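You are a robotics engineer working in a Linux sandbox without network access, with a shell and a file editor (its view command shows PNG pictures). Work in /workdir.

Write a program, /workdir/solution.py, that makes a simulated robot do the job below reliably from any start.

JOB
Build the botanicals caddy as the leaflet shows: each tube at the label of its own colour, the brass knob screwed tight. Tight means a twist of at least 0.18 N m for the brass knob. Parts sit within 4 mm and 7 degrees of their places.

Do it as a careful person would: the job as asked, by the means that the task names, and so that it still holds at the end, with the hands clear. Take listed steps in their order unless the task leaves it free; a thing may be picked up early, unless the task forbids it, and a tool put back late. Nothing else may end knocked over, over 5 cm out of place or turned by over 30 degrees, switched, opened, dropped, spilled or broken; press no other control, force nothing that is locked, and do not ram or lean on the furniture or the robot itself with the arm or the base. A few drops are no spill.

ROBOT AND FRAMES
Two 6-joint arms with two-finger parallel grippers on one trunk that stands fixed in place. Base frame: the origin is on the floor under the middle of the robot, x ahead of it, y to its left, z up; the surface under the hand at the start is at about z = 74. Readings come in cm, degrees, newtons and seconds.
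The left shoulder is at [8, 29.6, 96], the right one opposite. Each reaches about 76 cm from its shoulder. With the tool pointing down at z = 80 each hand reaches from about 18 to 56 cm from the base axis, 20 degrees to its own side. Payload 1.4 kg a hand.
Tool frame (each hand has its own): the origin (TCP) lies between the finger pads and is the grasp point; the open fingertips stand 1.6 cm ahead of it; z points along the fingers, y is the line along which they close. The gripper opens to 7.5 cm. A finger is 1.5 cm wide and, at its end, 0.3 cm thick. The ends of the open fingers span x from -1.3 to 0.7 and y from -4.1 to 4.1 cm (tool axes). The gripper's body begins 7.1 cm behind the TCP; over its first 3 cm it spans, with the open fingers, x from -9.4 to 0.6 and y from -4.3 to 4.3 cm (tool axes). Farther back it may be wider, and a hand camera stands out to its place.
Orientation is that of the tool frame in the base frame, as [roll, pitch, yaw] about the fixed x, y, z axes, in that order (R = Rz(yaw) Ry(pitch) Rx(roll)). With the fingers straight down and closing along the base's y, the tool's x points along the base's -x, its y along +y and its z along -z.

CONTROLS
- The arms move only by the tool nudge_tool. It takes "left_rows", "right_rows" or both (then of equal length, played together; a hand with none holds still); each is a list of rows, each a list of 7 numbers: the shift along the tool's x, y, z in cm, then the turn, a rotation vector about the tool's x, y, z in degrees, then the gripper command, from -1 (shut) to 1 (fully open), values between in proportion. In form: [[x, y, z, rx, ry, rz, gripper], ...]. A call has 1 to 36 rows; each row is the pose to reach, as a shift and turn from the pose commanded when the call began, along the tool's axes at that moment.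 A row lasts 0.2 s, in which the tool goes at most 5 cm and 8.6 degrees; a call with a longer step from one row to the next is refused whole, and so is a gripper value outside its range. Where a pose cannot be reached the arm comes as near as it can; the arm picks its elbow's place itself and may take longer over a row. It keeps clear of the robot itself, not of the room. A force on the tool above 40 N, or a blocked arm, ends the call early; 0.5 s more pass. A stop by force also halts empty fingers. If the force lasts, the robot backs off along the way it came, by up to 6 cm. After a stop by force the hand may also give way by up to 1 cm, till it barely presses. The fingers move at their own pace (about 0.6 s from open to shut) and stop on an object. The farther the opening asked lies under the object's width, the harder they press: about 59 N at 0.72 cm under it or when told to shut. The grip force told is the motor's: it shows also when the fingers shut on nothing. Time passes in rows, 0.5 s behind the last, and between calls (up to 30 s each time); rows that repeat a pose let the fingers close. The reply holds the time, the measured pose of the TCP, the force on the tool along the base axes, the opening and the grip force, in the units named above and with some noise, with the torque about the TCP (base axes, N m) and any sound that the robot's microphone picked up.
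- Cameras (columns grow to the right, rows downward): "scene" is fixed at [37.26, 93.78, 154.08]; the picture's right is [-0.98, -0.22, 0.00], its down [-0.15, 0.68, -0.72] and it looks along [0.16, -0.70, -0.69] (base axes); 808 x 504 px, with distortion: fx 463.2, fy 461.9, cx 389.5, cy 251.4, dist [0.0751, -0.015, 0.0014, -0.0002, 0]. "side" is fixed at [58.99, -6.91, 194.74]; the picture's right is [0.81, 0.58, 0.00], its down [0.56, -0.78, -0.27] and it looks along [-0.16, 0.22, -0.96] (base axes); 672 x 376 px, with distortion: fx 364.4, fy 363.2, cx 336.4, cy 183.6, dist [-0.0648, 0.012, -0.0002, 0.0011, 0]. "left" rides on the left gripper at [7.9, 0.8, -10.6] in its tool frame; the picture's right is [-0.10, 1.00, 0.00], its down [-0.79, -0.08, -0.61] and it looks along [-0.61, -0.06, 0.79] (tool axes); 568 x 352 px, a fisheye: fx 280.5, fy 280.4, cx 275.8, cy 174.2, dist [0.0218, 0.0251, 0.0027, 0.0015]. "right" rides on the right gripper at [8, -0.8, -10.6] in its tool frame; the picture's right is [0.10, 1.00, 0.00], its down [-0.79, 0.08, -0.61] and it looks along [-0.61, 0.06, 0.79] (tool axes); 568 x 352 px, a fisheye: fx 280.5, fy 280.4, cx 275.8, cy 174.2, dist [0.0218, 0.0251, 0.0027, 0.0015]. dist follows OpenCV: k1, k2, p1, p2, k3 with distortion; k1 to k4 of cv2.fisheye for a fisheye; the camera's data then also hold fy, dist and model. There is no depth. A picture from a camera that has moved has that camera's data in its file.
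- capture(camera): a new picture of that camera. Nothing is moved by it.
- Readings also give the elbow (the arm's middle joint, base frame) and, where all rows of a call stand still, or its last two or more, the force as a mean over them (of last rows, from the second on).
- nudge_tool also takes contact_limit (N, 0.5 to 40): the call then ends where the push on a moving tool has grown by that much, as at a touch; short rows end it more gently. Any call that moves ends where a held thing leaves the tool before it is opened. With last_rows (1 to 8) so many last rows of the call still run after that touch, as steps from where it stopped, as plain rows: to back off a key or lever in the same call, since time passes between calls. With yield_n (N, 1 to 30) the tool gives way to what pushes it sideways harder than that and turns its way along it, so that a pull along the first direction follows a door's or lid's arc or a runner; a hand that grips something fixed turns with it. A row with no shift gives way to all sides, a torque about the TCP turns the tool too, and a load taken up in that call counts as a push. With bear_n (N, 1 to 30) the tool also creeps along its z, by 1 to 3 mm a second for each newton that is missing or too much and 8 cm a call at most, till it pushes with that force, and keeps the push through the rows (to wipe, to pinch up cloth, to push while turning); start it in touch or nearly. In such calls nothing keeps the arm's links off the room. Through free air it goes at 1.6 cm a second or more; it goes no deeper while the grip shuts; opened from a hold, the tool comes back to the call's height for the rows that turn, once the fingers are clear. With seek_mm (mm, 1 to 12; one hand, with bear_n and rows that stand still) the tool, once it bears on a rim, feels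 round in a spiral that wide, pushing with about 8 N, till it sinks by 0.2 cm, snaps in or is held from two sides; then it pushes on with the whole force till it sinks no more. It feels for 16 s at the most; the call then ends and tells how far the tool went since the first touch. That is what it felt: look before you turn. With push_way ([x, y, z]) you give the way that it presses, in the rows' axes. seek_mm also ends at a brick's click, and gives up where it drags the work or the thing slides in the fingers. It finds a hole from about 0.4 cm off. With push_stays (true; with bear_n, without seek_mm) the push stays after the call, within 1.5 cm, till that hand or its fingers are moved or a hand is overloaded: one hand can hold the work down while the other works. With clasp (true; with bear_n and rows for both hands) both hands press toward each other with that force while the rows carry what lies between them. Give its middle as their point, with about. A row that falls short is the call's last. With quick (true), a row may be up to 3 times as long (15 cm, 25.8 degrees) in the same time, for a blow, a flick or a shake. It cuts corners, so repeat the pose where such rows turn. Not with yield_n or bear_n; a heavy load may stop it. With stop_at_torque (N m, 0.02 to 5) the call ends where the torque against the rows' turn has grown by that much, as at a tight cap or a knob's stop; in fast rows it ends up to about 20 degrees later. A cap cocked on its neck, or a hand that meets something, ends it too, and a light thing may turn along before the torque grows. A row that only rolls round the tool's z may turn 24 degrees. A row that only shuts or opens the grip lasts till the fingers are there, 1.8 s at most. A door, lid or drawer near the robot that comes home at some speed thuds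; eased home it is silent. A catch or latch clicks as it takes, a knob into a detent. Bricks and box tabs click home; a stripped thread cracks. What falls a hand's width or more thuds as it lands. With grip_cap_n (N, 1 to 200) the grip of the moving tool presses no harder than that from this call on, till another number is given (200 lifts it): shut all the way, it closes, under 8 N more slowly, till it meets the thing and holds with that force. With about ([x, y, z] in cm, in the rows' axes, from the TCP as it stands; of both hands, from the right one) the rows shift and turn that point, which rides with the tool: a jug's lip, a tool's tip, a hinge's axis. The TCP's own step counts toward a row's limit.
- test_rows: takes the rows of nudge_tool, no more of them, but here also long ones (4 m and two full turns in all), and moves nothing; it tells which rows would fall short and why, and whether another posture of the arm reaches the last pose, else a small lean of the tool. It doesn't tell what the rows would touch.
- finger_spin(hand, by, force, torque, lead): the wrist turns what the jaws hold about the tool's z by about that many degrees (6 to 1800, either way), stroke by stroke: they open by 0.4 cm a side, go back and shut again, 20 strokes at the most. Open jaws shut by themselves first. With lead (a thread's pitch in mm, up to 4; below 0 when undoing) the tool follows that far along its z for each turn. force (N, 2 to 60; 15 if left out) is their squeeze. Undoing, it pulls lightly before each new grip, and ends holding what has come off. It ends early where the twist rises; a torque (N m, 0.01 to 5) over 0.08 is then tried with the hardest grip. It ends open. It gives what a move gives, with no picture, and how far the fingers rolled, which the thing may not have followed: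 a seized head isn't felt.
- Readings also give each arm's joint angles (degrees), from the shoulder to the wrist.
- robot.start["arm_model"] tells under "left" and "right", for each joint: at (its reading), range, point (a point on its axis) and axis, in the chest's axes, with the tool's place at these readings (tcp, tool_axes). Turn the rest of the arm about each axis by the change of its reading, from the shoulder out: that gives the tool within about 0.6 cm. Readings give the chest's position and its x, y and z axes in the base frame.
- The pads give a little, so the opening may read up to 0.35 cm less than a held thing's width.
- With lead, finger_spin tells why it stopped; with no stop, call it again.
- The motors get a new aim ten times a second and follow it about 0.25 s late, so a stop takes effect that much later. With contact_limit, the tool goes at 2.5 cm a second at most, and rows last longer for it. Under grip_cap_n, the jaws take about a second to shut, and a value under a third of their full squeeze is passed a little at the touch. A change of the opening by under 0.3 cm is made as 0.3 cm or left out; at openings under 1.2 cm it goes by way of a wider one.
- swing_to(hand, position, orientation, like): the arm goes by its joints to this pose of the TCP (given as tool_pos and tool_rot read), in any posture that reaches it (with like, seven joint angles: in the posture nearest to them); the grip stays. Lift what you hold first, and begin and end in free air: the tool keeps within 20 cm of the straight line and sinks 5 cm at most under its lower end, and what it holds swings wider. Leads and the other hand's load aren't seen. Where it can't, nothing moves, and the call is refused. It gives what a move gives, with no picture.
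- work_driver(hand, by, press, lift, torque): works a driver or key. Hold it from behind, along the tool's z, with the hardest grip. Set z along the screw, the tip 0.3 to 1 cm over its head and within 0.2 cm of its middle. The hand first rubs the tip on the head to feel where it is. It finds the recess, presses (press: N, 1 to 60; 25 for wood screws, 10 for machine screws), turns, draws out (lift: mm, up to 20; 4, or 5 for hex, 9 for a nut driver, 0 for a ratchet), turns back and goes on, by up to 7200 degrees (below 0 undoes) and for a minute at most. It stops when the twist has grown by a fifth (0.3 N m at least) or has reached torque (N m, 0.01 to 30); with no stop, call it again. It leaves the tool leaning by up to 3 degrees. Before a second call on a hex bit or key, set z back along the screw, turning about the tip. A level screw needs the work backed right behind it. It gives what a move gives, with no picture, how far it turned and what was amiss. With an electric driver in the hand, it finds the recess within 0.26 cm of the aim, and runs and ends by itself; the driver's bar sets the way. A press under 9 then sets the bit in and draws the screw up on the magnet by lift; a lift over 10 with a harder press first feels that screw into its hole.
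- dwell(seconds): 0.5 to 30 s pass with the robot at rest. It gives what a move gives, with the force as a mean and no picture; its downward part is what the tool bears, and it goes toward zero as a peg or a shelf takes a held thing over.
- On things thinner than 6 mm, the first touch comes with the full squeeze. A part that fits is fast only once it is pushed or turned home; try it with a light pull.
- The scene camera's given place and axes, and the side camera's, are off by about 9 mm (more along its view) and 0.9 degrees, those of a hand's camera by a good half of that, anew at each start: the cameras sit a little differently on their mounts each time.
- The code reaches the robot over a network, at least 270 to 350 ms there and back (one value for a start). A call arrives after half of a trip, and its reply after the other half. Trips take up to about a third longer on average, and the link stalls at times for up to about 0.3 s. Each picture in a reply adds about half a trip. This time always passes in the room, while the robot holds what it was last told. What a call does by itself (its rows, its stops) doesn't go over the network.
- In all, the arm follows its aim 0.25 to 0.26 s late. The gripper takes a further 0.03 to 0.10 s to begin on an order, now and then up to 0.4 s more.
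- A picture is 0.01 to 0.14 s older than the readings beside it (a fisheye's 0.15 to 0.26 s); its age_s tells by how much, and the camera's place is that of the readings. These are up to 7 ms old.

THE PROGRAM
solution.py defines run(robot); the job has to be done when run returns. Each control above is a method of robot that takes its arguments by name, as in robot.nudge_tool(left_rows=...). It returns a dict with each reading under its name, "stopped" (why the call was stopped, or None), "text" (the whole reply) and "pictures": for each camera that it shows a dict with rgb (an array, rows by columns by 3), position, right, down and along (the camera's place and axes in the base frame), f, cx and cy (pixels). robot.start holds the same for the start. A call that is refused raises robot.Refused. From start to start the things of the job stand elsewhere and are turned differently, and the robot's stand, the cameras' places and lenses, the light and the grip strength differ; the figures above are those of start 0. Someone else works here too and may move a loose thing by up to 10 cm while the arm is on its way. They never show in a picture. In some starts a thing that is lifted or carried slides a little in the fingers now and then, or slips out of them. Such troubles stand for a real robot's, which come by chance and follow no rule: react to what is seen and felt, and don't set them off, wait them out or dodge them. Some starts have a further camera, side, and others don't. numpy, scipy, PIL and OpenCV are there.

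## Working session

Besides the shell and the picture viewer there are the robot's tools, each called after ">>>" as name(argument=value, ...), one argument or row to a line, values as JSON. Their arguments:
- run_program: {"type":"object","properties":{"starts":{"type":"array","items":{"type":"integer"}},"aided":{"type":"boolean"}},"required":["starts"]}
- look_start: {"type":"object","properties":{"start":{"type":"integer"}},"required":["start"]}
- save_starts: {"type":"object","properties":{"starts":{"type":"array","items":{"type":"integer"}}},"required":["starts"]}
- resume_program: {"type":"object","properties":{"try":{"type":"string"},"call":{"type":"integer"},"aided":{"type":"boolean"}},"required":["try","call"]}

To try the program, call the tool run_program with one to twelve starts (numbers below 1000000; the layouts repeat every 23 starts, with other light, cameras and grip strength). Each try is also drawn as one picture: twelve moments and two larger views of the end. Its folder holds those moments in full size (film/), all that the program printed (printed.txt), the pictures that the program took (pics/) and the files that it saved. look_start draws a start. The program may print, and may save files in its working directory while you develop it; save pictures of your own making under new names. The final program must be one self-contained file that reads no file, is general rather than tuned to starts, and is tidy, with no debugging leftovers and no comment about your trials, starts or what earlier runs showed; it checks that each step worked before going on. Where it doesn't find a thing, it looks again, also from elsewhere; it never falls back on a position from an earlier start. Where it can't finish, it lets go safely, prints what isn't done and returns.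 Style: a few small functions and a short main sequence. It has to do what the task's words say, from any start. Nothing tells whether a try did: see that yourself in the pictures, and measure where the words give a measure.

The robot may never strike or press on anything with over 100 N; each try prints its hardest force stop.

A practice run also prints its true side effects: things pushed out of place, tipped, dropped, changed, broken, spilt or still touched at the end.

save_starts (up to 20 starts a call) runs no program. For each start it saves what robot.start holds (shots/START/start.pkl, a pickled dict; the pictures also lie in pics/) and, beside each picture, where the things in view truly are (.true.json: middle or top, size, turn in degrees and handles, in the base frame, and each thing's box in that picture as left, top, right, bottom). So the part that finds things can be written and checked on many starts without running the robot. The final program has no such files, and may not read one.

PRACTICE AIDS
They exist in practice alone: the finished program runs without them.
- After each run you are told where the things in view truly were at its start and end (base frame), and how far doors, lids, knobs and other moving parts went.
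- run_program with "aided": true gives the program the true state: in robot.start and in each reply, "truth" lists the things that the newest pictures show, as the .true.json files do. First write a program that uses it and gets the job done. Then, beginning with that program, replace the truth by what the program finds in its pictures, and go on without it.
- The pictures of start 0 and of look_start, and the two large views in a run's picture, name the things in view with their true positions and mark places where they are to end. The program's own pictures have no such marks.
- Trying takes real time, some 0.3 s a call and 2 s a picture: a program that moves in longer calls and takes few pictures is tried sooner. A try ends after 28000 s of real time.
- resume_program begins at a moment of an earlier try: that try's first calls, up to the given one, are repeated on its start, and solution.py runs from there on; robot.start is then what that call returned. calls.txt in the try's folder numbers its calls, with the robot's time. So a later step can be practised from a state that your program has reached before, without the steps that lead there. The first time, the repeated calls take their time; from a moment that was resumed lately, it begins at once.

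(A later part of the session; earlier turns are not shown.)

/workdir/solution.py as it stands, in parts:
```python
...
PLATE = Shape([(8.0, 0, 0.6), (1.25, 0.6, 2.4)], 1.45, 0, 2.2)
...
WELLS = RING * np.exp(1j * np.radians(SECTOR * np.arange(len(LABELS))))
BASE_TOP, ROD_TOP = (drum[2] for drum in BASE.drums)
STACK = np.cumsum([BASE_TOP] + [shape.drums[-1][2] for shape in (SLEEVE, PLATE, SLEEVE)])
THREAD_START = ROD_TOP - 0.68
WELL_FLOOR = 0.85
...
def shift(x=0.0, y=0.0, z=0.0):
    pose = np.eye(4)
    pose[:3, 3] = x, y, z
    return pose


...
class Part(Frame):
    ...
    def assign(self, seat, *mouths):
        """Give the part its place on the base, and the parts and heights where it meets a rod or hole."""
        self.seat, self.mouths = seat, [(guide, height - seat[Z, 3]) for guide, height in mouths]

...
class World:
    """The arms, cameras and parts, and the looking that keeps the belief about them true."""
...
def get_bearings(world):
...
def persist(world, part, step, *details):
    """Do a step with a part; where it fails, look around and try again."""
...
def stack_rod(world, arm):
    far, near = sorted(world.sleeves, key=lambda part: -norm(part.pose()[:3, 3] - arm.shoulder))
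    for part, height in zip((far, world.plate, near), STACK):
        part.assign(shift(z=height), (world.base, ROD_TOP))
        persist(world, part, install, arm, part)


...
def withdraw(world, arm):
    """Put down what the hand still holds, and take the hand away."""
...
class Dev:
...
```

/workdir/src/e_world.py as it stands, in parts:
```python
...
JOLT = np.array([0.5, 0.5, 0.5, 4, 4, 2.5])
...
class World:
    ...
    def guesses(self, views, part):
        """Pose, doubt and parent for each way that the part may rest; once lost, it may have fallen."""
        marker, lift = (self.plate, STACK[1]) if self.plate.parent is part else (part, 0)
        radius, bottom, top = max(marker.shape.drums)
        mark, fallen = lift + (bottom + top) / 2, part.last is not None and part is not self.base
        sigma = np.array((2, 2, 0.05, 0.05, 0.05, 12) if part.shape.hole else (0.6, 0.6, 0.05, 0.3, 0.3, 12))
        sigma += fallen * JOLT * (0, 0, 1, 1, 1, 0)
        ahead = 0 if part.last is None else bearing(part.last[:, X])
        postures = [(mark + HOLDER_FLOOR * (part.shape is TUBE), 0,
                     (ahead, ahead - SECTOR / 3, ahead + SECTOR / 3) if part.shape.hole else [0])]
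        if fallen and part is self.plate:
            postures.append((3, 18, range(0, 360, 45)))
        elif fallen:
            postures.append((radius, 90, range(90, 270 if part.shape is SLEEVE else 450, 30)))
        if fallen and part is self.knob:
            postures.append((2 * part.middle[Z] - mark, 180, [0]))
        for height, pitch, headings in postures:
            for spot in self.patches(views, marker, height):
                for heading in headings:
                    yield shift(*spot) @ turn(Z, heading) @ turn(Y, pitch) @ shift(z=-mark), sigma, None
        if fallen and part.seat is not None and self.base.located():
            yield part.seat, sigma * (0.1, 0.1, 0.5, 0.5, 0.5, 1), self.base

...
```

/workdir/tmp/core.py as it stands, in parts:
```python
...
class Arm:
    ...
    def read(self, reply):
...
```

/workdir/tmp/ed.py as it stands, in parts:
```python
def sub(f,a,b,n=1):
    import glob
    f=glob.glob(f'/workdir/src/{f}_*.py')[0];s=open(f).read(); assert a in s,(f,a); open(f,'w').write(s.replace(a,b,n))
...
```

```bash
cd /workdir; cat src/f_job.py
```

```text
# ---------------------------------------------------------------- looking around

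# Places for a hand to look from: ahead of, outward from and above its shoulder, heading, tilt.
LOOKOUTS = ((22, 2, 1, -12, 12), (26, -8, 6, -15, 32), (20, -10, -2, -35, 0), (26, 14, 4, 5, 24))
# Places to see the caddy from: heading, tilt, distance from the rod, height over the table.
BEARINGS = ((35, 25, 20, 24), (10, 40, 14, 19), (75, 20, 10, 24), (35, 35, 6, 19))
WATCH = (68, 35, 18, 18.5)


def by_price(entries):
    return sorted(entries, key=lambda entry: entry[0])


def cheapest(entries):
    return by_price(entries)[0]


def hand_pose(heading, tilt):
    """The tool with its pads at the origin, tilted from straight down toward the heading."""
    return turn(Z, heading) @ turn(Y, 180 - tilt) @ inv(PAD)


def go_lookout(arm, place=LOOKOUTS[0]):
    ahead, out, above, heading, tilt = place
    spot = arm.shoulder + (ahead, out * arm.outward, above)
    arm.travel(arm.overhead(shift(*spot) @ hand_pose(heading * arm.outward, tilt)))


def go_watch(world, arm, place=WATCH):
    heading, tilt, distance, height = place
    distance += min(len(arm.balks), 4)
    spot = shift(*world.base.pose()[:3, 3]) @ turn(Z, -heading * arm.outward) @ shift(-distance, 0, height)
    goal = arm.overhead(spot @ hand_pose(0, tilt))
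    if norm((goal - arm.pose())[:, 3]) > 2:
        arm.opening = OPEN
        arm.travel(goal)


def require(*parts):
    for part in parts:
        if not part.located():
            raise Trouble(f"the {part.name} is nowhere to be seen")


def survey(world, parts):
    """Check that these parts are where they were, and look from several places for those that aren't."""
    for step in range(len(LOOKOUTS)):
        for arm in world.arms.values():
            go_lookout(arm, LOOKOUTS[(step + len(arm.balks) // 2) % len(LOOKOUTS)])
        views = world.capture_all()
        for part in parts:
            if not (part.located() and world.track(views, part)):
                world.find(views, part)
        if all(part.located() for part in parts):
            return
        world.forget_fixed_cameras()


def inspect(world, part):
    """Tell from near by how a short part lies."""
    spot = carry(part.pose(), part.middle)
    arm = min(world.arms.values(), key=lambda arm: norm(spot - arm.shoulder))
    obstacles, ahead = world.obstacles(arm), shift(*spot) @ turn(Z, bearing(spot - arm.shoulder))
    poses = [(height + tilt / 10, ahead @ turn(Z, heading) @ shift(-3, 0, height) @ hand_pose(0, tilt))
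             for heading, tilt, height in box(range(-60, 61, 30), (10, 30, 50), (6, 10, 14, 18))]
    cost, pose = cheapest((price + arm.strain(pose, OPEN, obstacles, 3), pose) for price, pose in poses)
    if cost < np.inf:
        arm.opening = OPEN
        arm.travel(pose)
        arm.balks.append(arm.joints)
        world.find(world.capture_all(), part)
        go_lookout(arm)


def take_bearing(world, arm, place):
    """Look at the base from one more place, to learn the errors of the arm and its camera."""
    require(world.base)
    go_watch(world, arm, place)
    world.look([arm.side], world.base)


def take_stock(world):
    survey(world, world.parts)
    require(world.base, *world.sleeves)
    world.holders = [circle(radius, TABLE + HOLDER_TOP, flat(tube.pose()[:, 3]))[::3, :3]
                     for tube in world.tubes if tube.located() for radius in (1.5, 2.8)]


def get_bearings(world):
    for side, arm in world.arms.items():
        view = View(world.cameras[side], world.robot.start["pictures"][side])
        world.fit(view, [Fingers(world.belief, np.eye(4), parent=arm)])
    survey(world, [world.base])
    for arm in world.arms.values():
        for place in BEARINGS:
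            persist(world, world.base, take_bearing, arm, place)
        go_lookout(arm)
    persist(world, world.base, take_stock)


def free_hand(arm):
    """Give up a load that has slipped out, and open fingers that are shut without one."""
    if arm.load and arm.width < EMPTY:
        arm.load.lose()
        arm.load = None
    if not arm.load and not arm.opening:
        arm.grip(5)


def recover(world, part):
    """Find out what has changed since a step with this part failed."""
    for arm in world.arms.values():
        arm.balks.append(arm.joints)
        free_hand(arm)
    if part.loose() and not part.upright():
        part.lose()
    held = [arm.load for arm in world.arms.values()]
    survey(world, [other for other in world.parts if (other is part or not other.parent) and other not in held])
    if part.loose() and part.shape in (SLEEVE, KNOB):
        inspect(world, part)


def persist(world, part, step, *details):
    """Do a step with a part; where it fails, look around and try again."""
    for arm in world.arms.values():
        arm.balks.clear()
    for attempt in range(10):
        try:
            if attempt:
                recover(world, part)
            return step(world, *details)
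        except (Trouble, LinAlgError, world.robot.Refused) as trouble:
            print(f"Looking again: {trouble}.")
    raise Trouble(f"there is no getting on with the {part.name}")


# ---------------------------------------------------------------- choosing grasps

Goal = namedtuple("Goal", "price pose rise")


def grasps(part):
    """Ways to hold the part, in its own axes: a price, and the tool's pose before and after it shuts.

    Fingertips alone hold worst. A fallen part may also be taken askew, by its body or by its ends.
    """
    tilts, skews, spots = range(0, 71, 5), [0], [(0, shift(z=part.shape.grip) @ spin) for spin in SPINS[:len(SPINS) // len(part.spins)]]
    if not part.upright():
        tilts, skews = (*range(-150, -30, 15), *range(45, 71, 5), *range(75, 151, 15)), (0, -25, 25)
        spots += [(15, shift(z=4 + 2 * end) if part.shape is TUBE else shift(*part.middle) @ turn(X, 90 * end))
                  for end in (-1, 1)]
    hands = [(55 * back ** 2 + min(abs(tilt - 35) / 20, 3) ** 2, hand_pose(0, tilt) @ shift(z=-back))
             for tilt in tilts for back in (0, 0.45, 0.85)]
    return by_price((price + extra + abs(skew) / 3, spot @ turn(X, skew) @ hand, spot @ hand)
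                    for price, hand in hands for extra, spot in spots for skew in skews)


def seats(world, part):
    """The poses in which the part fits its place."""
    return [Goal(0, world.base.pose() @ part.seat @ spin, part.mouths[0][1] + 1)
            for spin in part.spins if world.base.located()]


def free_spots(arm, clutter):
    """The freest spots of the table inward, ahead and outward of the arm, each with a price."""
    for side in (-55, -25, 5):
        ways = np.exp(1j * arm.outward * np.radians(side + np.arange(-15, 16, 5)))
        spots = flat(arm.shoulder) + np.outer((30, 35, 40), ways).ravel()
        room = abs(spots[:, None] - flat(clutter)).min(1)
        yield (20 / room.max()) ** 2, shift(*raised(spots[room.argmax()], TABLE))


def rests(world, part):
    """Poses on the table, priced by how hard an arm would find it to seat the part from there."""
    clutter, slanted, goals = world.clutter(part), shift(z=part.shape.grip) @ hand_pose(0, 55), []
    for arm in world.arms.values():
        seating = best_goal(arm, part, slanted, seats(world, part), clutter, 30)[0]
        for price, spot in free_spots(arm, clutter):
            goals += [Goal(price, spot @ spin, 3) for spin in SPINS if part.shape is not TUBE]
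            for heading in () if part.shape.hole else SPINS[::2]:
                lying = spot @ heading @ turn(Y, 90) @ shift(-part.girth / 2, 0, -part.middle[Z])
                taking = min(arm.strain(lying @ slanted, gape(part, slanted), clutter, 3), 30)
                goals += [Goal(price + taking + seating, lying @ spin, 3) for spin in SPINS[::3]]
    return by_price(goals)


def best_goal(arm, part, grasp, goals, obstacles, limit=np.inf):
    """The cost and pose of the goal that is easiest with this grasp, with no finger under the part."""
    best = (limit, None)
    for price, pose, rise in goals:
        if price < best[0] and abs((pose @ grasp)[Z, Y]) < 0.5:
            best = cheapest([best, (price + arm.strain(pose @ grasp, part.girth + 1, obstacles, rise), pose)])
    return best


def gape(part, grasp):
    """How wide the fingers open for this grasp."""
    return round(part.girth + 2.2 + 2 * abs(grasp[Z, Y]), 1)


def plan(arm, part, goals, obstacles, limit=np.inf):
    """The cost of the best grasp for both taking the part and bringing it to a goal, and that grasp."""
    start, best = part.pose(), (limit, None)
    for price, grasp, held in grasps(part):
        if price < best[0]:
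            cost, spin = cheapest((price + arm.strain(start @ spin @ grasp, gape(part, grasp), obstacles, 3), spin)
                                  for spin in part.spins)
            if cost < best[0]:
                rest, goal = best_goal(arm, part, held, goals, obstacles, best[0] - cost)
                if goal is not None:
                    best = cost + rest, spin @ grasp
    return best


def destination(world, arm, goals):
    """The easiest pose of this kind for the held part, or None."""
    part = arm.load
    return best_goal(arm, part, arm.grasp(), goals(world, part), world.obstacles(arm, part))[1]


def urgency(world, arm, tube, tubes):
    """How much harder this tube would be to put in last than now; the far wells go first."""
    if not tube.located():
        return -np.inf
    goals, others = seats(world, tube), [other.skin(world.base.pose() @ other.seat) for other in tubes if other is not tube]
    last = plan(arm, tube, goals, np.vstack([world.clutter(*tubes), *others]))[0]
    now = plan(arm, tube, goals, world.clutter(tube))[0]
    return min(last, 200) - now + norm(goals[0].pose[:3, 3] - arm.shoulder)


# ---------------------------------------------------------------- moving the parts

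PROBES = [shift(*reach * turn(Z, 137 * step)[:3, X]) for step, reach in enumerate((0, 0, 0.2, 0.2, 0.2, 0.3, 0.3, 0.3))]


def pick_up(world, arm, part, grasp):
    """Close in on the part, looking on the way, take it and draw it out."""
    cameras = [arm.side] if part.upright() else sorted(world.cameras, key=lambda name: name == arm.side)
    arm.opening = gape(part, grasp)
    arm.travel(shift(z=4) @ part.pose() @ grasp @ shift(z=-2.5))
    world.look(cameras, part)
    arm.move(shift(z=1.5) @ part.pose() @ grasp)
    world.look(cameras, part)
    if not arm.move(part.pose() @ grasp, 0.4):
        raise Trouble(f"the hand doesn't get to the {part.name}")
    arm.trim(arm.hold, (part.pose() @ grasp @ PAD)[:3, 3], 0.15)
    way_out = (part.pose() if part.upright() else np.eye(4))[:3, Z] * (6 if part.parent else 3)
    arm.take(part)
    arm.move(shift(*way_out) @ arm.pose(), 0.5)


def fetch(world, first, part):
    """Pick the part up to seat it, or to lay it down better first, and tell which arm has it."""
    detour = 100 if part.upright() else 1 + len(first.balks) / 3
    best = (np.inf, None, None)
    for price, goals, arm in ((0, seats, first), (3, seats, world.other(first)),
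                              (5, rests, first), (6, rests, world.other(first))):
        if price * detour < best[0]:
            cost, grasp = plan(arm, part, goals(world, part), world.obstacles(arm, part), best[0] - price * detour)
            if grasp is not None:
                best = price * detour + cost, arm, grasp
    _, arm, grasp = best
    if arm is None:
        raise Trouble(f"the {part.name} is out of reach")
    pick_up(world, arm, part, grasp)
    return arm


def lower(arm, goal, height, pace, **options):
    """Move the held part to this height above the goal."""
    arm.move(shift(z=height) @ goal @ arm.grasp(), pace, **options)


def let_go(arm, anchor, parent=None):
    part, arm.load = arm.load, None
    arm.grip(arm.width + 1.1)
    arm.hold.put(PAD, parent=arm)
    part.put(anchor, (0.1, 0.1, 0.2, 1.5, 1.5, 2), parent)
    arm.move(shift(z=3) @ arm.pose(), 0.7)


def park(world, arm):
    """Put the held part on the table, to be taken with a better grasp."""
    goal = destination(world, arm, rests)
    if goal is None:
        goal = arm.origin
    arm.travel(shift(z=3) @ goal @ arm.grasp())
    lower(arm, goal, -0.1, 0.3, free=False)
    let_go(arm, goal)


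def aim(guide, seat):
    """Where a seat lies as this part of the caddy has it."""
    return guide.pose() @ (inv(guide.anchor) if guide.parent else np.eye(4)) @ seat


def caught(part, goal, mouth):
    return (part.pose() - goal)[Z, 3] > mouth - 0.45


def stir(arm, goal, height):
    """Work a part that has caught on the rod's end back inward, since a blocked push slides it outward."""
    outward, time = flat(goal[:3, 3] - arm.shoulder), np.linspace(0, 1, 25)[1:]
    pull = -0.6 * outward / abs(outward) - flat((arm.load.pose() - goal)[:, 3])
    spots = pull * time + 0.25 * np.sin(np.pi * time) * np.exp(6j * np.pi * time)
    arm.follow([shift(*spot) @ goal @ arm.grasp() for spot in raised(spots, height)], free=False)


def enter(world, arm, seat, probe):
    """Lower the held part through its mouths and tell whether it went in; if not, lift it clear again."""
    part = arm.load
    guide, top = part.mouths[0]
    lower(arm, aim(guide, seat), top + 1.0, 0.6)
    world.look(world.arms, world.base, part)
    for guide, mouth in part.mouths:
        goal = probe @ aim(guide, seat)
        lower(arm, goal, mouth + 0.4, 0.3)
        arm.trim(part, goal[:3, 3], 0.05 if mouth == top else 0.1)
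        lower(arm, goal, mouth - 1.4, 0.2, free=False)
        if part.shape is not TUBE and caught(part, goal, mouth):
            stir(arm, goal, mouth - 1.4)
        for view in world.look(world.arms, world.base):
            world.fit(view, [part])
        if caught(part, goal, mouth):
            lower(arm, goal, top + 1.8, 0.5, free=False)
            return False
    return True


def set_down(world, arm):
    """Carry the held part to the caddy, put it in its seat and let go."""
    part = arm.load
    if (goal := destination(world, arm, seats)) is not None:
        go_watch(world, world.other(arm))
        arm.travel(arm.overhead(goal @ arm.grasp()))
        world.look(world.arms, world.base, part)
    if (goal := destination(world, arm, seats)) is None:
        park(world, arm)
        raise Trouble(f"the {part.name} needs another grasp")
    seat = inv(world.base.pose()) @ goal
    if not any(enter(world, arm, seat, probe) for probe in PROBES):
        raise Trouble(f"the {part.name} doesn't go in")
    lower(arm, world.base.pose() @ seat, 0, 0.6, free=False)
    let_go(arm, seat, world.base)
    world.look(world.arms, world.base, part)


def in_place(world, part):
    """Whether the part is seen upright and all the way down in its seat."""
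    if part.parent is not world.base or not part.located():
        return False
    off = inv(world.base.pose() @ part.anchor) @ part.pose()
    x, y, z = carry(off, part.middle) - part.middle
    return np.hypot(x, y) < 0.4 and z < 0.45 and off[Z, Z] > np.cos(np.radians(6))


def install(world, arm, part):
    require(world.base, part)
    if not in_place(world, part):
        holders = [hand for hand in world.arms.values() if hand.load]
        if not holders and abs(flat((world.other(arm).pose() - world.base.pose())[:, 3])) < 12:
            go_watch(world, world.other(arm))
        set_down(world, holders[0] if holders else fetch(world, arm, part))
    if not in_place(world, part):
        raise Trouble(f"the {part.name} doesn't sit right")


# ---------------------------------------------------------------- the knob

PITCH = 0.125
TIGHT = 0.35  # N m as read, which leaves more than the 0.18 asked for beyond the joints' friction


def widest_swing(world, arm):
    """The tilt and the run of headings, clockwise, with which the hand can turn the knob farthest."""
    obstacles, best = world.obstacles(arm, world.knob), (0, [])
    obstacles = obstacles[abs(flat(obstacles - world.base.pose()[:3, 3])) > 2]
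    centre = shift(*carry(world.base.pose(), (0, 0, THREAD_START + KNOB.grip)))
    for tilt in range(20, 66, 5):
        run = []
        for heading in bearing(centre[:3, 3] - arm.shoulder) + np.arange(55, -56, -5):
            easy = arm.strain(centre @ hand_pose(heading, tilt), world.knob.girth + 1.8, obstacles) < 4
            run = run + [heading] if easy else []
            best = max(best, (tilt, run), key=lambda swing: len(swing[1]))
    if len(best[1]) < 6:
        raise Trouble("there is no room to turn the knob")
    return best


def stroke(arm, knob, swing):
    """Turn the knob through the swing unless it withstands the first bit; tell the angle, or else 0."""
    arm.move(swing[0])
    arm.trim(arm.hold, (swing[0] @ PAD)[:3, 3], 0.25)
    arm.grip(0)
    held, start = abs(arm.width - knob.girth) < 0.4, arm.pose()
    pressed = [shift(z=-0.1) @ pose for pose in swing]
    begun = held and arm.follow(pressed[:4], free=False)
    firm = arm.twist() > TIGHT
    if begun and not firm:
        arm.follow(pressed[4:], free=False, stop_at_torque=TIGHT - 0.1)
    angle = abs(to_step(arm.pose() @ inv(start))[-1])
    arm.grip(knob.girth + 1.8)
    if not held:
        raise Trouble("the fingers missed the knob")
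    return 0 if firm else angle


def tighten(world, arm):
    """Put the knob on and screw it down till it withstands two fresh grips in a row."""
    knob, angles = world.knob, []
    install(world, arm, knob)
    go_lookout(world.other(arm))
    tilt, headings = widest_swing(world, arm)
    arm.opening = knob.girth + 1.8
    arm.travel(shift(*carry(knob.pose(), (0, 0, KNOB.grip + 3))) @ hand_pose(headings[0], tilt))
    while angles[-2:] != [0, 0]:
        if len(angles) > 60:
            raise Trouble("the knob doesn't get tight")
        if len(angles) % 6 == 0:
            world.look([arm.side], world.base)
        centre = shift(*carry(world.base.pose() @ knob.anchor, (0, 0, KNOB.grip)))
        angles.append(stroke(arm, knob, [centre @ hand_pose(heading, tilt) for heading in headings]))
        height = max(knob.anchor[Z, 3] - PITCH * angles[-1] / 360, STACK[3])
        knob.put(shift(z=height), (0.03, 0.03, 0.2, 0.3, 0.3, 0), world.base)
    arm.move(shift(z=3) @ arm.pose())
    world.look([arm.side], world.base)
    if (inv(world.base.pose()) @ knob.pose())[Z, 3] > STACK[3] + 0.4:
        raise Trouble("the knob isn't screwed home")


# ---------------------------------------------------------------- the job

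def stack_rod(world, arm):
    far, near = sorted(world.sleeves, key=lambda part: -norm(part.pose()[:3, 3] - arm.shoulder))
    for part, height in zip((far, world.plate, near), STACK):
        part.assign(shift(z=height), (world.base, ROD_TOP))
        persist(world, part, install, arm, part)


def fill_wells(world, arm):
    """Put each tube in at its label, and again if a later one has upset it."""
    for tube, well in zip(world.tubes, WELLS):
        tube.assign(shift(well.real, well.imag, WELL_FLOOR),
                    (world.plate, STACK[1] + PLATE.drums[0][2]), (world.base, BASE_TOP))
    for _ in range(len(WELLS) + 4):
        if tubes := [tube for tube in world.tubes if not in_place(world, tube)]:
            tube = max(tubes, key=lambda tube: urgency(world, arm, tube, tubes))
            persist(world, tube, install, arm, tube)


def fasten(world, arm):
    world.knob.assign(shift(z=THREAD_START), (world.base, ROD_TOP))
    persist(world, world.knob, tighten, arm)


def withdraw(world, arm):
    """Put down what the hand still holds, and take the hand away."""
    try:
        free_hand(arm)
        if arm.load:
            park(world, arm)
        go_lookout(arm)
    except (Trouble, world.robot.Refused) as trouble:
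        print(f"While withdrawing: {trouble}.")


def run(robot):
    world, undone = World(robot), ["tightening"]
    left, right = world.arms.values()
    try:
        get_bearings(world)
        stack_rod(world, left)
        fill_wells(world, right)
        fasten(world, left)
        undone.clear()
    except (Trouble, robot.Refused) as trouble:
        print(f"Stopping: {trouble}.")
    withdraw(world, left)
    withdraw(world, right)
    undone = [part.name for part in world.parts[1:] if not in_place(world, part)] + undone
    print(f"Not done: {', '.join(undone)}." if undone else "The caddy is built and its knob is tight.")
```

```bash
cd /workdir; cat src/z_dev.py; cat build.sh lg.sh tmp/ed.py
```

```text
# ================================================================ development logging
import pickle, sys, time, traceback
np.set_printoptions(suppress=True, precision=2, linewidth=200)
class Dev:
    out = None; ops = []; world = None; truth = []; t = 0; n = 0; replies = []; m = []; drop = 0; rng = np.random.default_rng(); dropped = {}
def log(*a): print('%4d %6.1f' % (Dev.n, Dev.t), *a, file=Dev.out, flush=True)
def stack():
    f = sys._getframe(2); L = []
    while f and f.f_code.co_name != 'run':
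        if not f.f_code.co_name.startswith(('_', '<')) and f.f_code.co_name not in ('drive', 'follow', 'send', 'install'): L.append(f.f_code.co_name)
        f = f.f_back
    return '/'.join(L[::-1])
class Spy:
    def __init__(s, r): s.r = r; s.start = r.start; s.Refused = r.Refused
    def __getattr__(s, name):
        def _call(**kw):
            if name == 'nudge_tool' and stack().endswith('set_down/travel'):
                side = [k for k in kw if k.endswith('rows')][0]; p = Dev.world.arms[side[:-5]].load; R = kw[side]
                if Dev.rng.random() < DROP.get(p.name.split()[-1], 0) and not Dev.dropped.get(p) and len(R) > 8:
                    k = Dev.rng.integers(1, len(R) - 3); Dev.dropped[p] = Dev.drop = 1; log('INJECTED DROP', p.name, k, len(R))
                    kw[side] = (R[:k] + [r[:6] + [0.3] for r in R[k:k + 3]] + [R[k + 2][:6] + [-1]])[:36]
            o = getattr(s.r, name)(**kw); Dev.n += 1; Dev.t = o.get('t', Dev.t)
            if Dev.drop: o['stopped'] = 'injected'; Dev.drop = 0
            if name == 'capture': note_truth(o)
            else: Dev.replies.append(o)
            return o
        return _call
DROP = {}
def note_truth(o):
    new = o.get('truth') or []
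    Dev.truth = new + [t for t in Dev.truth if not any(t['name'] == u['name'] for u in new)]
def true_of(part):
    key = {'base': 'caddy base', 'guide plate': 'guide plate', 'knob': 'brass knob'}.get(part.name) or ('walnut sleeve' if 'sleeve' in part.name else part.colour + '-capped')
    c = carry(part.pose(), (0, 0, {'knob': 3.55}.get(part.name, part.shape.drums[-1][2]) / 2))
    L = [t for t in Dev.truth if key in t['name']]
    return c, (min(L, key=lambda t: norm(c - t['centre'])) if L else None)
def describe(part):
    if part not in Dev.world.known(): return 'unknown'
    c, t = true_of(part); P = part.pose(); s = 'at %s tilt %.1f' % (c, np.degrees(np.arccos(min(P[2, 2], 1))))
    if t:
        e = c - t['centre']; b = Dev.world.base
        if part is not b and b.anchor is not None and true_of(b)[1]: e = e - true_of(b)[0] + true_of(b)[1]['centre']
        s += ' | err %s tt %s' % (e, t.get('tilt'))
        if part.shape.hole: s += ' yawerr %.1f' % ((bearing(P[:3, 0]) - t['yaw'] + 90 + SECTOR / 2) % SECTOR - SECTOR / 2)
    return s
_send = Arm.send
def _logged_send(self, commands, **kw):
    Dev.replies = []; where = stack(); aim = getattr(self, 'aim', None); self.aim = None
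    try: return _send(self, commands, **kw)
    finally:
        o = self.reply; h = self.side
        e = '' if aim is None else 'miss %s q %s' % (chain(self.joints)[-1][:3, 3] - chain(aim)[-1][:3, 3], (self.joints - aim).round(1))
        log(h[0], where, len(commands), self.pose()[:3, 3].round(1), e, 'F', o[h + '_force'], o[h + '_moment'], 'w', o[h + '_width'])
        ex = [l for r in Dev.replies for l in r['text'].split('\n') if not l.startswith(('t:', 'left_', 'right_', 'chest')) and 'joints allow a turn' not in l and 'stops so far' not in l and l.strip()]
        if ex or o['stopped']: log('   !!', o['stopped'], ex)
Arm.send = _logged_send
_drive = Arm.drive
def _logged_drive(self, aims, *a, **kw):
    self.aim = aims[-1]; return _drive(self, aims, *a, **kw)
Arm.drive = _logged_drive
_fit = World.fit
def _logged_fit(self, view, parts, *a, **kw):
    m = _fit(self, view, parts, *a, **kw); Dev.m.append('%.0f' % m); return m
World.fit = _logged_fit
_track = World.track
def _logged_track(self, views, part, *a, **kw):
    Dev.ops.append(('track', self.parts.index(part), stack()))
    Dev.m = []; ok = _track(self, views, part, *a, **kw); log('   track', part.name, 'ok' if ok else 'LOST', ' '.join(Dev.m), describe(part)); return ok
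World.track = _logged_track
_find = World.find
def _logged_find(self, views, part, *a, **kw):
    Dev.ops.append(('find', self.parts.index(part)))
    def find(): return _find(self, views, part, *a, **kw)
    ok = find(); log('   find', part.name, describe(part)); return ok
World.find = _logged_find
_capture = World.capture
def _logged_capture(self, *names):
    V = _capture(self, *names); Dev.ops.append(('capture', [(k, dict(v.lens, rgb=None)) for k, v in zip(names, V)], Dev.truth, Dev.n)); return V
World.capture = _logged_capture
_read = Arm.read
def _logged_read(self, r):
    if self.joints is not None: Dev.ops.append(('read', self.side, {k: v for k, v in r.items() if k.startswith(self.side)}))
    _read(self, r)
Arm.read = _logged_read
_take = Arm.take
def _logged_take(self, part): Dev.ops.append(('grab', self.side, Dev.world.parts.index(part))); _take(self, part)
Arm.take = _logged_take
def _logged_put(self, anchor, sigma=np.zeros(6), parent=None):
    if not stack().endswith(('find', 'take')) and 'find' not in stack(): Dev.ops.append(('put', Dev.world.parts.index(self), anchor, sigma, parent is not None))
    Frame.put(self, anchor, sigma, parent)
Part.put = _logged_put
_init = World.__init__
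def _logged_init(self, robot): Dev.world = self; _init(self, robot)
World.__init__ = _logged_init
_plan = plan
def plan(arm, part, *a, **kw):
    r = _plan(arm, part, *a, **kw)
    if 'urgency' in stack(): return r
    log('PLAN', arm.side, part.name, 'cost %.1f' % r[0], '' if r[1] is None else 'tilt %.0f' % np.degrees(np.arctan2(-r[1][2, 0], -r[1][2, 2]))); return r
def _trouble(self, *a): log('TROUBLE', *a)
Trouble.__init__ = _trouble
_run = run
def run(robot):
    Dev.out = open('log.txt', 'w'); Dev.ops = []; Dev.truth = []; Dev.n = 0; note_truth(robot.start); t0 = time.process_time()
    try: _run(Spy(robot))
    except Exception: log(traceback.format_exc()); print(traceback.format_exc()[-100:])
    finally:
        log('END cpu %.0f' % (time.process_time() - t0))
        pickle.dump((robot.start, Dev.ops), open('ops.pkl', 'wb'))
#!/bin/bash
cd /workdir
if [ "$1" = final ]; then cat src/[a-y]_*.py > solution.py; else cat src/[a-z]_*.py > solution.py; fi
python3 -c "import ast;ast.parse(open('solution.py').read())" && wc -l solution.py
#!/bin/bash
# compact log view: lg.sh RUN [from to]
sed -E 's/ q \[[^]]*\]//; s/  */ /g; s/\[ /[/g; s/ \]/]/g; s/persist\///; s/set_down\///; s/build\///; s/fit_part\///; s/, /,/g; s/; the commanded pose.*//; s/\] \[-?[0-9.]+,-?[0-9.]+,(-?[0-9.]+)\] w/] \1 w/' runs/$1*/log.txt | awk -v a=${2:-0} -v b=${3:-9999} '$1>=a && $1<=b' | cut -c1-170
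def sub(f,a,b,n=1):
    import glob
    f=glob.glob(f'/workdir/src/{f}_*.py')[0];s=open(f).read(); assert a in s,(f,a); open(f,'w').write(s.replace(a,b,n))
def cut(f,a,b,new):
    import glob
    f=glob.glob(f'/workdir/src/{f}_*.py')[0];s=open(f).read();i=s.index(a);j=s.index(b,i+1) if b else len(s);open(f,'w').write(s[:i]+new+s[j:])
```

```bash
cd /workdir/tmp; python3 - <<'E'
from ed import *
s=open('/workdir/src/e_world.py').read()
if "JOLT * (0, 0, 1, 1, 1, 0)" in s:
    sub('e',"sigma += fallen * JOLT * (0, 0, 1, 1, 1, 0)","sigma += fallen * JOLT * (1, 1, 1, 1, 1, 0)")
E
cd ..; cp -r src bak/src024; ./build.sh final; awk 'length>120{print FILENAME": "FNR": "length}' src/[a-y]_*.py
```

```text
1371 solution.py
src/f_job.py: 147: 136
src/f_job.py: 225: 124
```

>>> run_program(
  starts=[207,208,212],
)

```text
start 207: the program ran to its end; ended at 1210 s after 574 calls; force stops 0; side effects: none; picture: runs/024_start207/film.png
truly, at the start (base frame, cm): marble caddy base middle [48.7, 12.3, 81.1], turned -122.0 degrees; walnut sleeve middle [42.9, 31.1, 76.1], turned -167.0 degrees; walnut sleeve middle [58.6, 33.9, 76.1], turned -139.0 degrees; bamboo guide plate middle [60.0, 57.7, 75.2], turned 174.0 degrees; blue-capped pea flower tube middle [47.2, -22.0, 79.8], turned -114.0 degrees; red-capped hibiscus tube middle [60.2, -13.6, 79.8], turned -127.0 degrees; yellow-capped chamomile tube middle [47.0, -16.4, 79.8], turned -96.0 degrees; purple-capped lavender tube middle [62.2, -8.3, 79.8], turned -109.0 degrees; green-capped mint tube middle [46.9, -10.8, 79.8], turned -78.0 degrees; pink-capped rose tube middle [47.3, -27.6, 79.8], turned -69.0 degrees; orange-capped calendula tube middle [58.2, -18.8, 79.8], turned -82.0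 degrees; brass knob middle [64.7, 30.3, 75.8], turned 163.0 degrees; bamboo tube holder middle [47.1, -19.2, 75.3], turned -89.0 degrees
truly, at the end (base frame, cm): marble caddy base middle [48.6, 12.3, 81.1], turned -122.0 degrees; walnut sleeve middle [48.7, 12.2, 84.7], turned -180.0 degrees; walnut sleeve middle [48.7, 12.2, 78.1], turned -151.0 degrees; bamboo guide plate middle [48.8, 12.3, 81.4], turned 136.0 degrees; blue-capped pea flower tube middle [43.9, 15.3, 80.1], turned -77.0 degrees; red-capped hibiscus tube middle [43.2, 10.2, 80.1], turned -97.0 degrees; yellow-capped chamomile tube middle [46.9, 6.6, 80.1], turned -76.0 degrees; purple-capped lavender tube middle [51.9, 7.4, 80.1], turned -106.0 degrees; green-capped mint tube middle [54.5, 11.7, 80.1], turned -24.0 degrees; pink-capped rose tube middle [52.8, 16.5, 80.1], turned -23.0 degrees; orange-capped calendula tube middle [48.1, 18.0, 80.1], turned -95.0 degrees; brass knob middle [48.7, 12.2, 88.6], turned 126.0 degrees; bamboo tube holder middle [46.9, -19.2, 75.3], turned -89.0 degrees; bamboo tube holder middle [59.9, -13.7, 75.3], turned -110.0 degrees
The caddy is built and its knob is tight.

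start 208: the program ran to its end; ended at 1189 s after 570 calls; force stops 0; side effects: none; picture: runs/024_start208/film.png
truly, at the start (base frame, cm): marble caddy base middle [48.1, 4.8, 81.1], turned -90.0 degrees; walnut sleeve middle [66.1, 24.4, 76.1], turned -111.0 degrees; walnut sleeve middle [32.7, 28.9, 76.1], turned 119.0 degrees; bamboo guide plate middle [48.9, 28.8, 75.2], turned -78.0 degrees; blue-capped pea flower tube middle [35.6, -22.6, 79.8], turned -152.0 degrees; red-capped hibiscus tube middle [54.7, -19.8, 79.8], turned -103.0 degrees; yellow-capped chamomile tube middle [39.0, -18.1, 79.8], turned -134.0 degrees; purple-capped lavender tube middle [54.4, -14.2, 79.8], turned -85.0 degrees; green-capped mint tube middle [42.4, -13.6, 79.8], turned -116.0 degrees; pink-capped rose tube middle [32.3, -27.0, 79.8], turned -107.0 degrees; orange-capped calendula tube middle [54.9, -25.4, 79.8], turned -58.0 degrees; brass knob middle [63.0, 37.2, 75.8], turned 131.0 degrees; bamboo tube holder middle [37.3, -20.3, 75.3], turned -127.0 degrees; bamboo tube holder middle [54.7, -19.8, 75.3], turned -87.0 degrees
truly, at the end (base frame, cm): marble caddy base middle [48.1, 4.8, 81.1], turned -90.0 degrees; walnut sleeve middle [48.1, 4.8, 78.1], turned -145.0 degrees; walnut sleeve middle [48.2, 4.8, 84.7], turned 76.0 degrees; bamboo guide plate middle [48.2, 4.8, 81.4], turned -90.0 degrees; blue-capped pea flower tube middle [42.5, 4.8, 80.1], turned -117.0 degrees; red-capped hibiscus tube middle [44.7, 0.2, 80.1], turned -86.0 degrees; yellow-capped chamomile tube middle [49.5, -0.9, 80.1], turned -116.0 degrees; purple-capped lavender tube middle [53.5, 2.3, 80.1], turned -43.0 degrees; green-capped mint tube middle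 [53.4, 7.4, 80.1], turned -116.0 degrees; pink-capped rose tube middle [49.4, 10.5, 80.1], turned -55.0 degrees; orange-capped calendula tube middle [44.5, 9.3, 80.1], turned -15.0 degrees; brass knob middle [48.2, 4.8, 88.6], turned 70.0 degrees; bamboo tube holder middle [37.3, -20.4, 75.3], turned -127.0 degrees; bamboo tube holder middle [54.5, -19.8, 75.3], turned -88.0 degrees
The caddy is built and its knob is tight.

start 212: the program ran to its end; ended at 1273 s after 597 calls; force stops 0; side effects: none; picture: runs/024_start212/film.png
truly, at the start (base frame, cm): marble caddy base middle [48.1, 5.5, 81.1], turned -87.0 degrees; walnut sleeve middle [38.7, 22.6, 76.1], turned 145.0 degrees; walnut sleeve middle [35.2, 41.0, 76.1], turned -39.0 degrees; bamboo guide plate middle [59.8, 38.7, 75.2], turned -89.0 degrees; blue-capped pea flower tube middle [34.6, -24.9, 79.8], turned -142.0 degrees; red-capped hibiscus tube middle [60.2, -21.2, 79.8], turned -122.0 degrees; yellow-capped chamomile tube middle [37.1, -19.9, 79.8], turned -124.0 degrees; purple-capped lavender tube middle [61.8, -15.8, 79.8], turned -104.0 degrees; green-capped mint tube middle [39.7, -14.9, 79.8], turned -106.0 degrees; pink-capped rose tube middle [32.0, -29.9, 79.8], turned -97.0 degrees; orange-capped calendula tube middle [58.7, -26.6, 79.8], turned -77.0 degrees; brass knob middle [64.5, 17.7, 75.8], turned 152.0 degrees; bamboo tube holder middle [35.9, -22.4, 75.3], turned -117.0 degrees; bamboo tube holder middle [60.2, -21.2, 75.3], turned -106.0 degrees
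truly, at the end (base frame, cm): marble caddy base middle [48.1, 5.5, 81.1], turned -87.0 degrees; walnut sleeve middle [48.2, 5.5, 78.1], turned 96.0 degrees; walnut sleeve middle [48.1, 5.5, 84.7], turned -87.0 degrees; bamboo guide plate middle [48.1, 5.5, 81.4], turned -139.0 degrees; blue-capped pea flower tube middle [42.3, 5.2, 80.1], turned -104.0 degrees; red-capped hibiscus tube middle [44.9, 0.8, 80.1], turned -84.0 degrees; yellow-capped chamomile tube middle [49.7, -0.2, 80.1], turned -112.0 degrees; purple-capped lavender tube middle [53.4, 3.1, 80.1], turned -85.0 degrees; green-capped mint tube middle [53.3, 8.3, 80.1], turned -118.0 degrees; pink-capped rose tube middle [49.1, 11.2, 80.1], turned 4.0 degrees; orange-capped calendula tube middle [44.3, 9.9, 80.1], turned -31.0 degrees; brass knob middle [48.1, 5.5, 88.6], turned 114.0 degrees; bamboo tube holder middle [35.8, -22.4, 75.3], turned -117.0 degrees; bamboo tube holder middle [60.1, -21.2, 75.3], turned -105.0 degrees
The caddy is built and its knob is tight.
```

View /workdir/runs/024_start207/film.png

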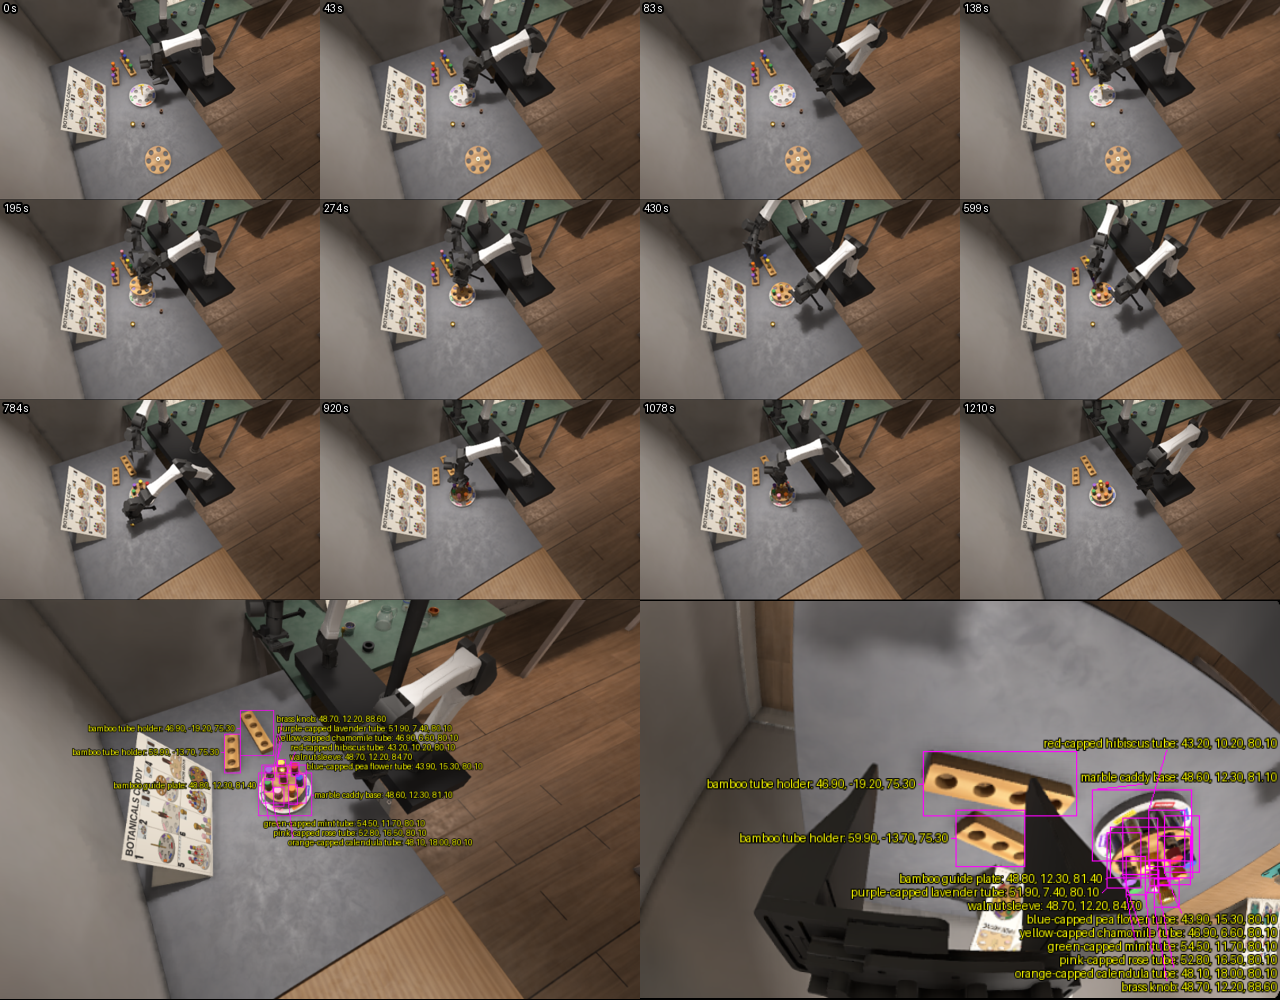

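```bash
cd /workdir; ls runs/024_start207 runs/024_start207/film; tail -32 runs/024_start207/calls.txt | cut -c1-220
```

```text
runs/024_start207:
calls.txt
film
film.png
pics
printed.txt
solution.py

runs/024_start207/film:
00_0s.png
01_43s.png
02_83s.png
03_138s.png
04_195s.png
05_274s.png
06_430s.png
07_599s.png
08_784s.png
09_920s.png
10_1078s.png
11_1210s.png
543 1138.2 s nudge_tool
544 1140.0 s nudge_tool
545 1144.8 s nudge_tool
546 1146.1 s nudge_tool
547 1147.5 s dwell
548 1147.8 s capture
549 1154.5 s nudge_tool
550 1156.3 s nudge_tool
551 1157.9 s nudge_tool
552 1162.7 s nudge_tool
553 1164.0 s nudge_tool
554 1170.3 s nudge_tool
555 1171.6 s nudge_tool
556 1172.9 s nudge_tool
557 1174.7 s nudge_tool
558 1178.4 s nudge_tool
559 1179.7 s nudge_tool
560 1184.5 s nudge_tool
561 1186.2 s nudge_tool
562 1187.9 s nudge_tool
563 1189.2 s nudge_tool
564 1191.3 s nudge_tool
565 1192.6 s nudge_tool
566 1194.1 s nudge_tool
567 1195.8 s nudge_tool
568 1197.1 s nudge_tool
569 1199.1 s nudge_tool
570 1200.5 s dwell
571 1200.8 s capture
572 1206.1 s nudge_tool
573 1207.2 s swing_to
574 1209.9 s nudge_tool
```

```bash
cd /workdir; cat > tmp/exp_drop.py <<'E'
DROP = dict(tube=1.0, knob=1.0, plate=0.5)
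def _run(robot):
    world = World(robot)
    left, right = world.arms.values()
    get_bearings(world)
    try:
        stack_rod(world, left)
        for tube, well in zip(world.tubes, WELLS):
            tube.assign(shift(well.real, well.imag, WELL_FLOOR),
                    (world.plate, STACK[1] + PLATE.drums[0][2]), (world.base, BASE_TOP))
        for k in Dev.rng.choice(7, 2, replace=False):
            try: persist(world, world.tubes[k], install, right, world.tubes[k])
            except Trouble as t: print('FAILED', t); withdraw(world, left); withdraw(world, right)
    except Trouble as t: print('FAILED', t); withdraw(world, left); withdraw(world, right)
    try:
        world.knob.assign(shift(z=THREAD_START), (world.base, ROD_TOP))
        persist(world, world.knob, install, left, world.knob)
    except Trouble as t: print('FAILED', t)
    withdraw(world, left); withdraw(world, right)
E
./build.sh; cat tmp/exp_drop.py >> solution.py
```

```text
1482 solution.py
```

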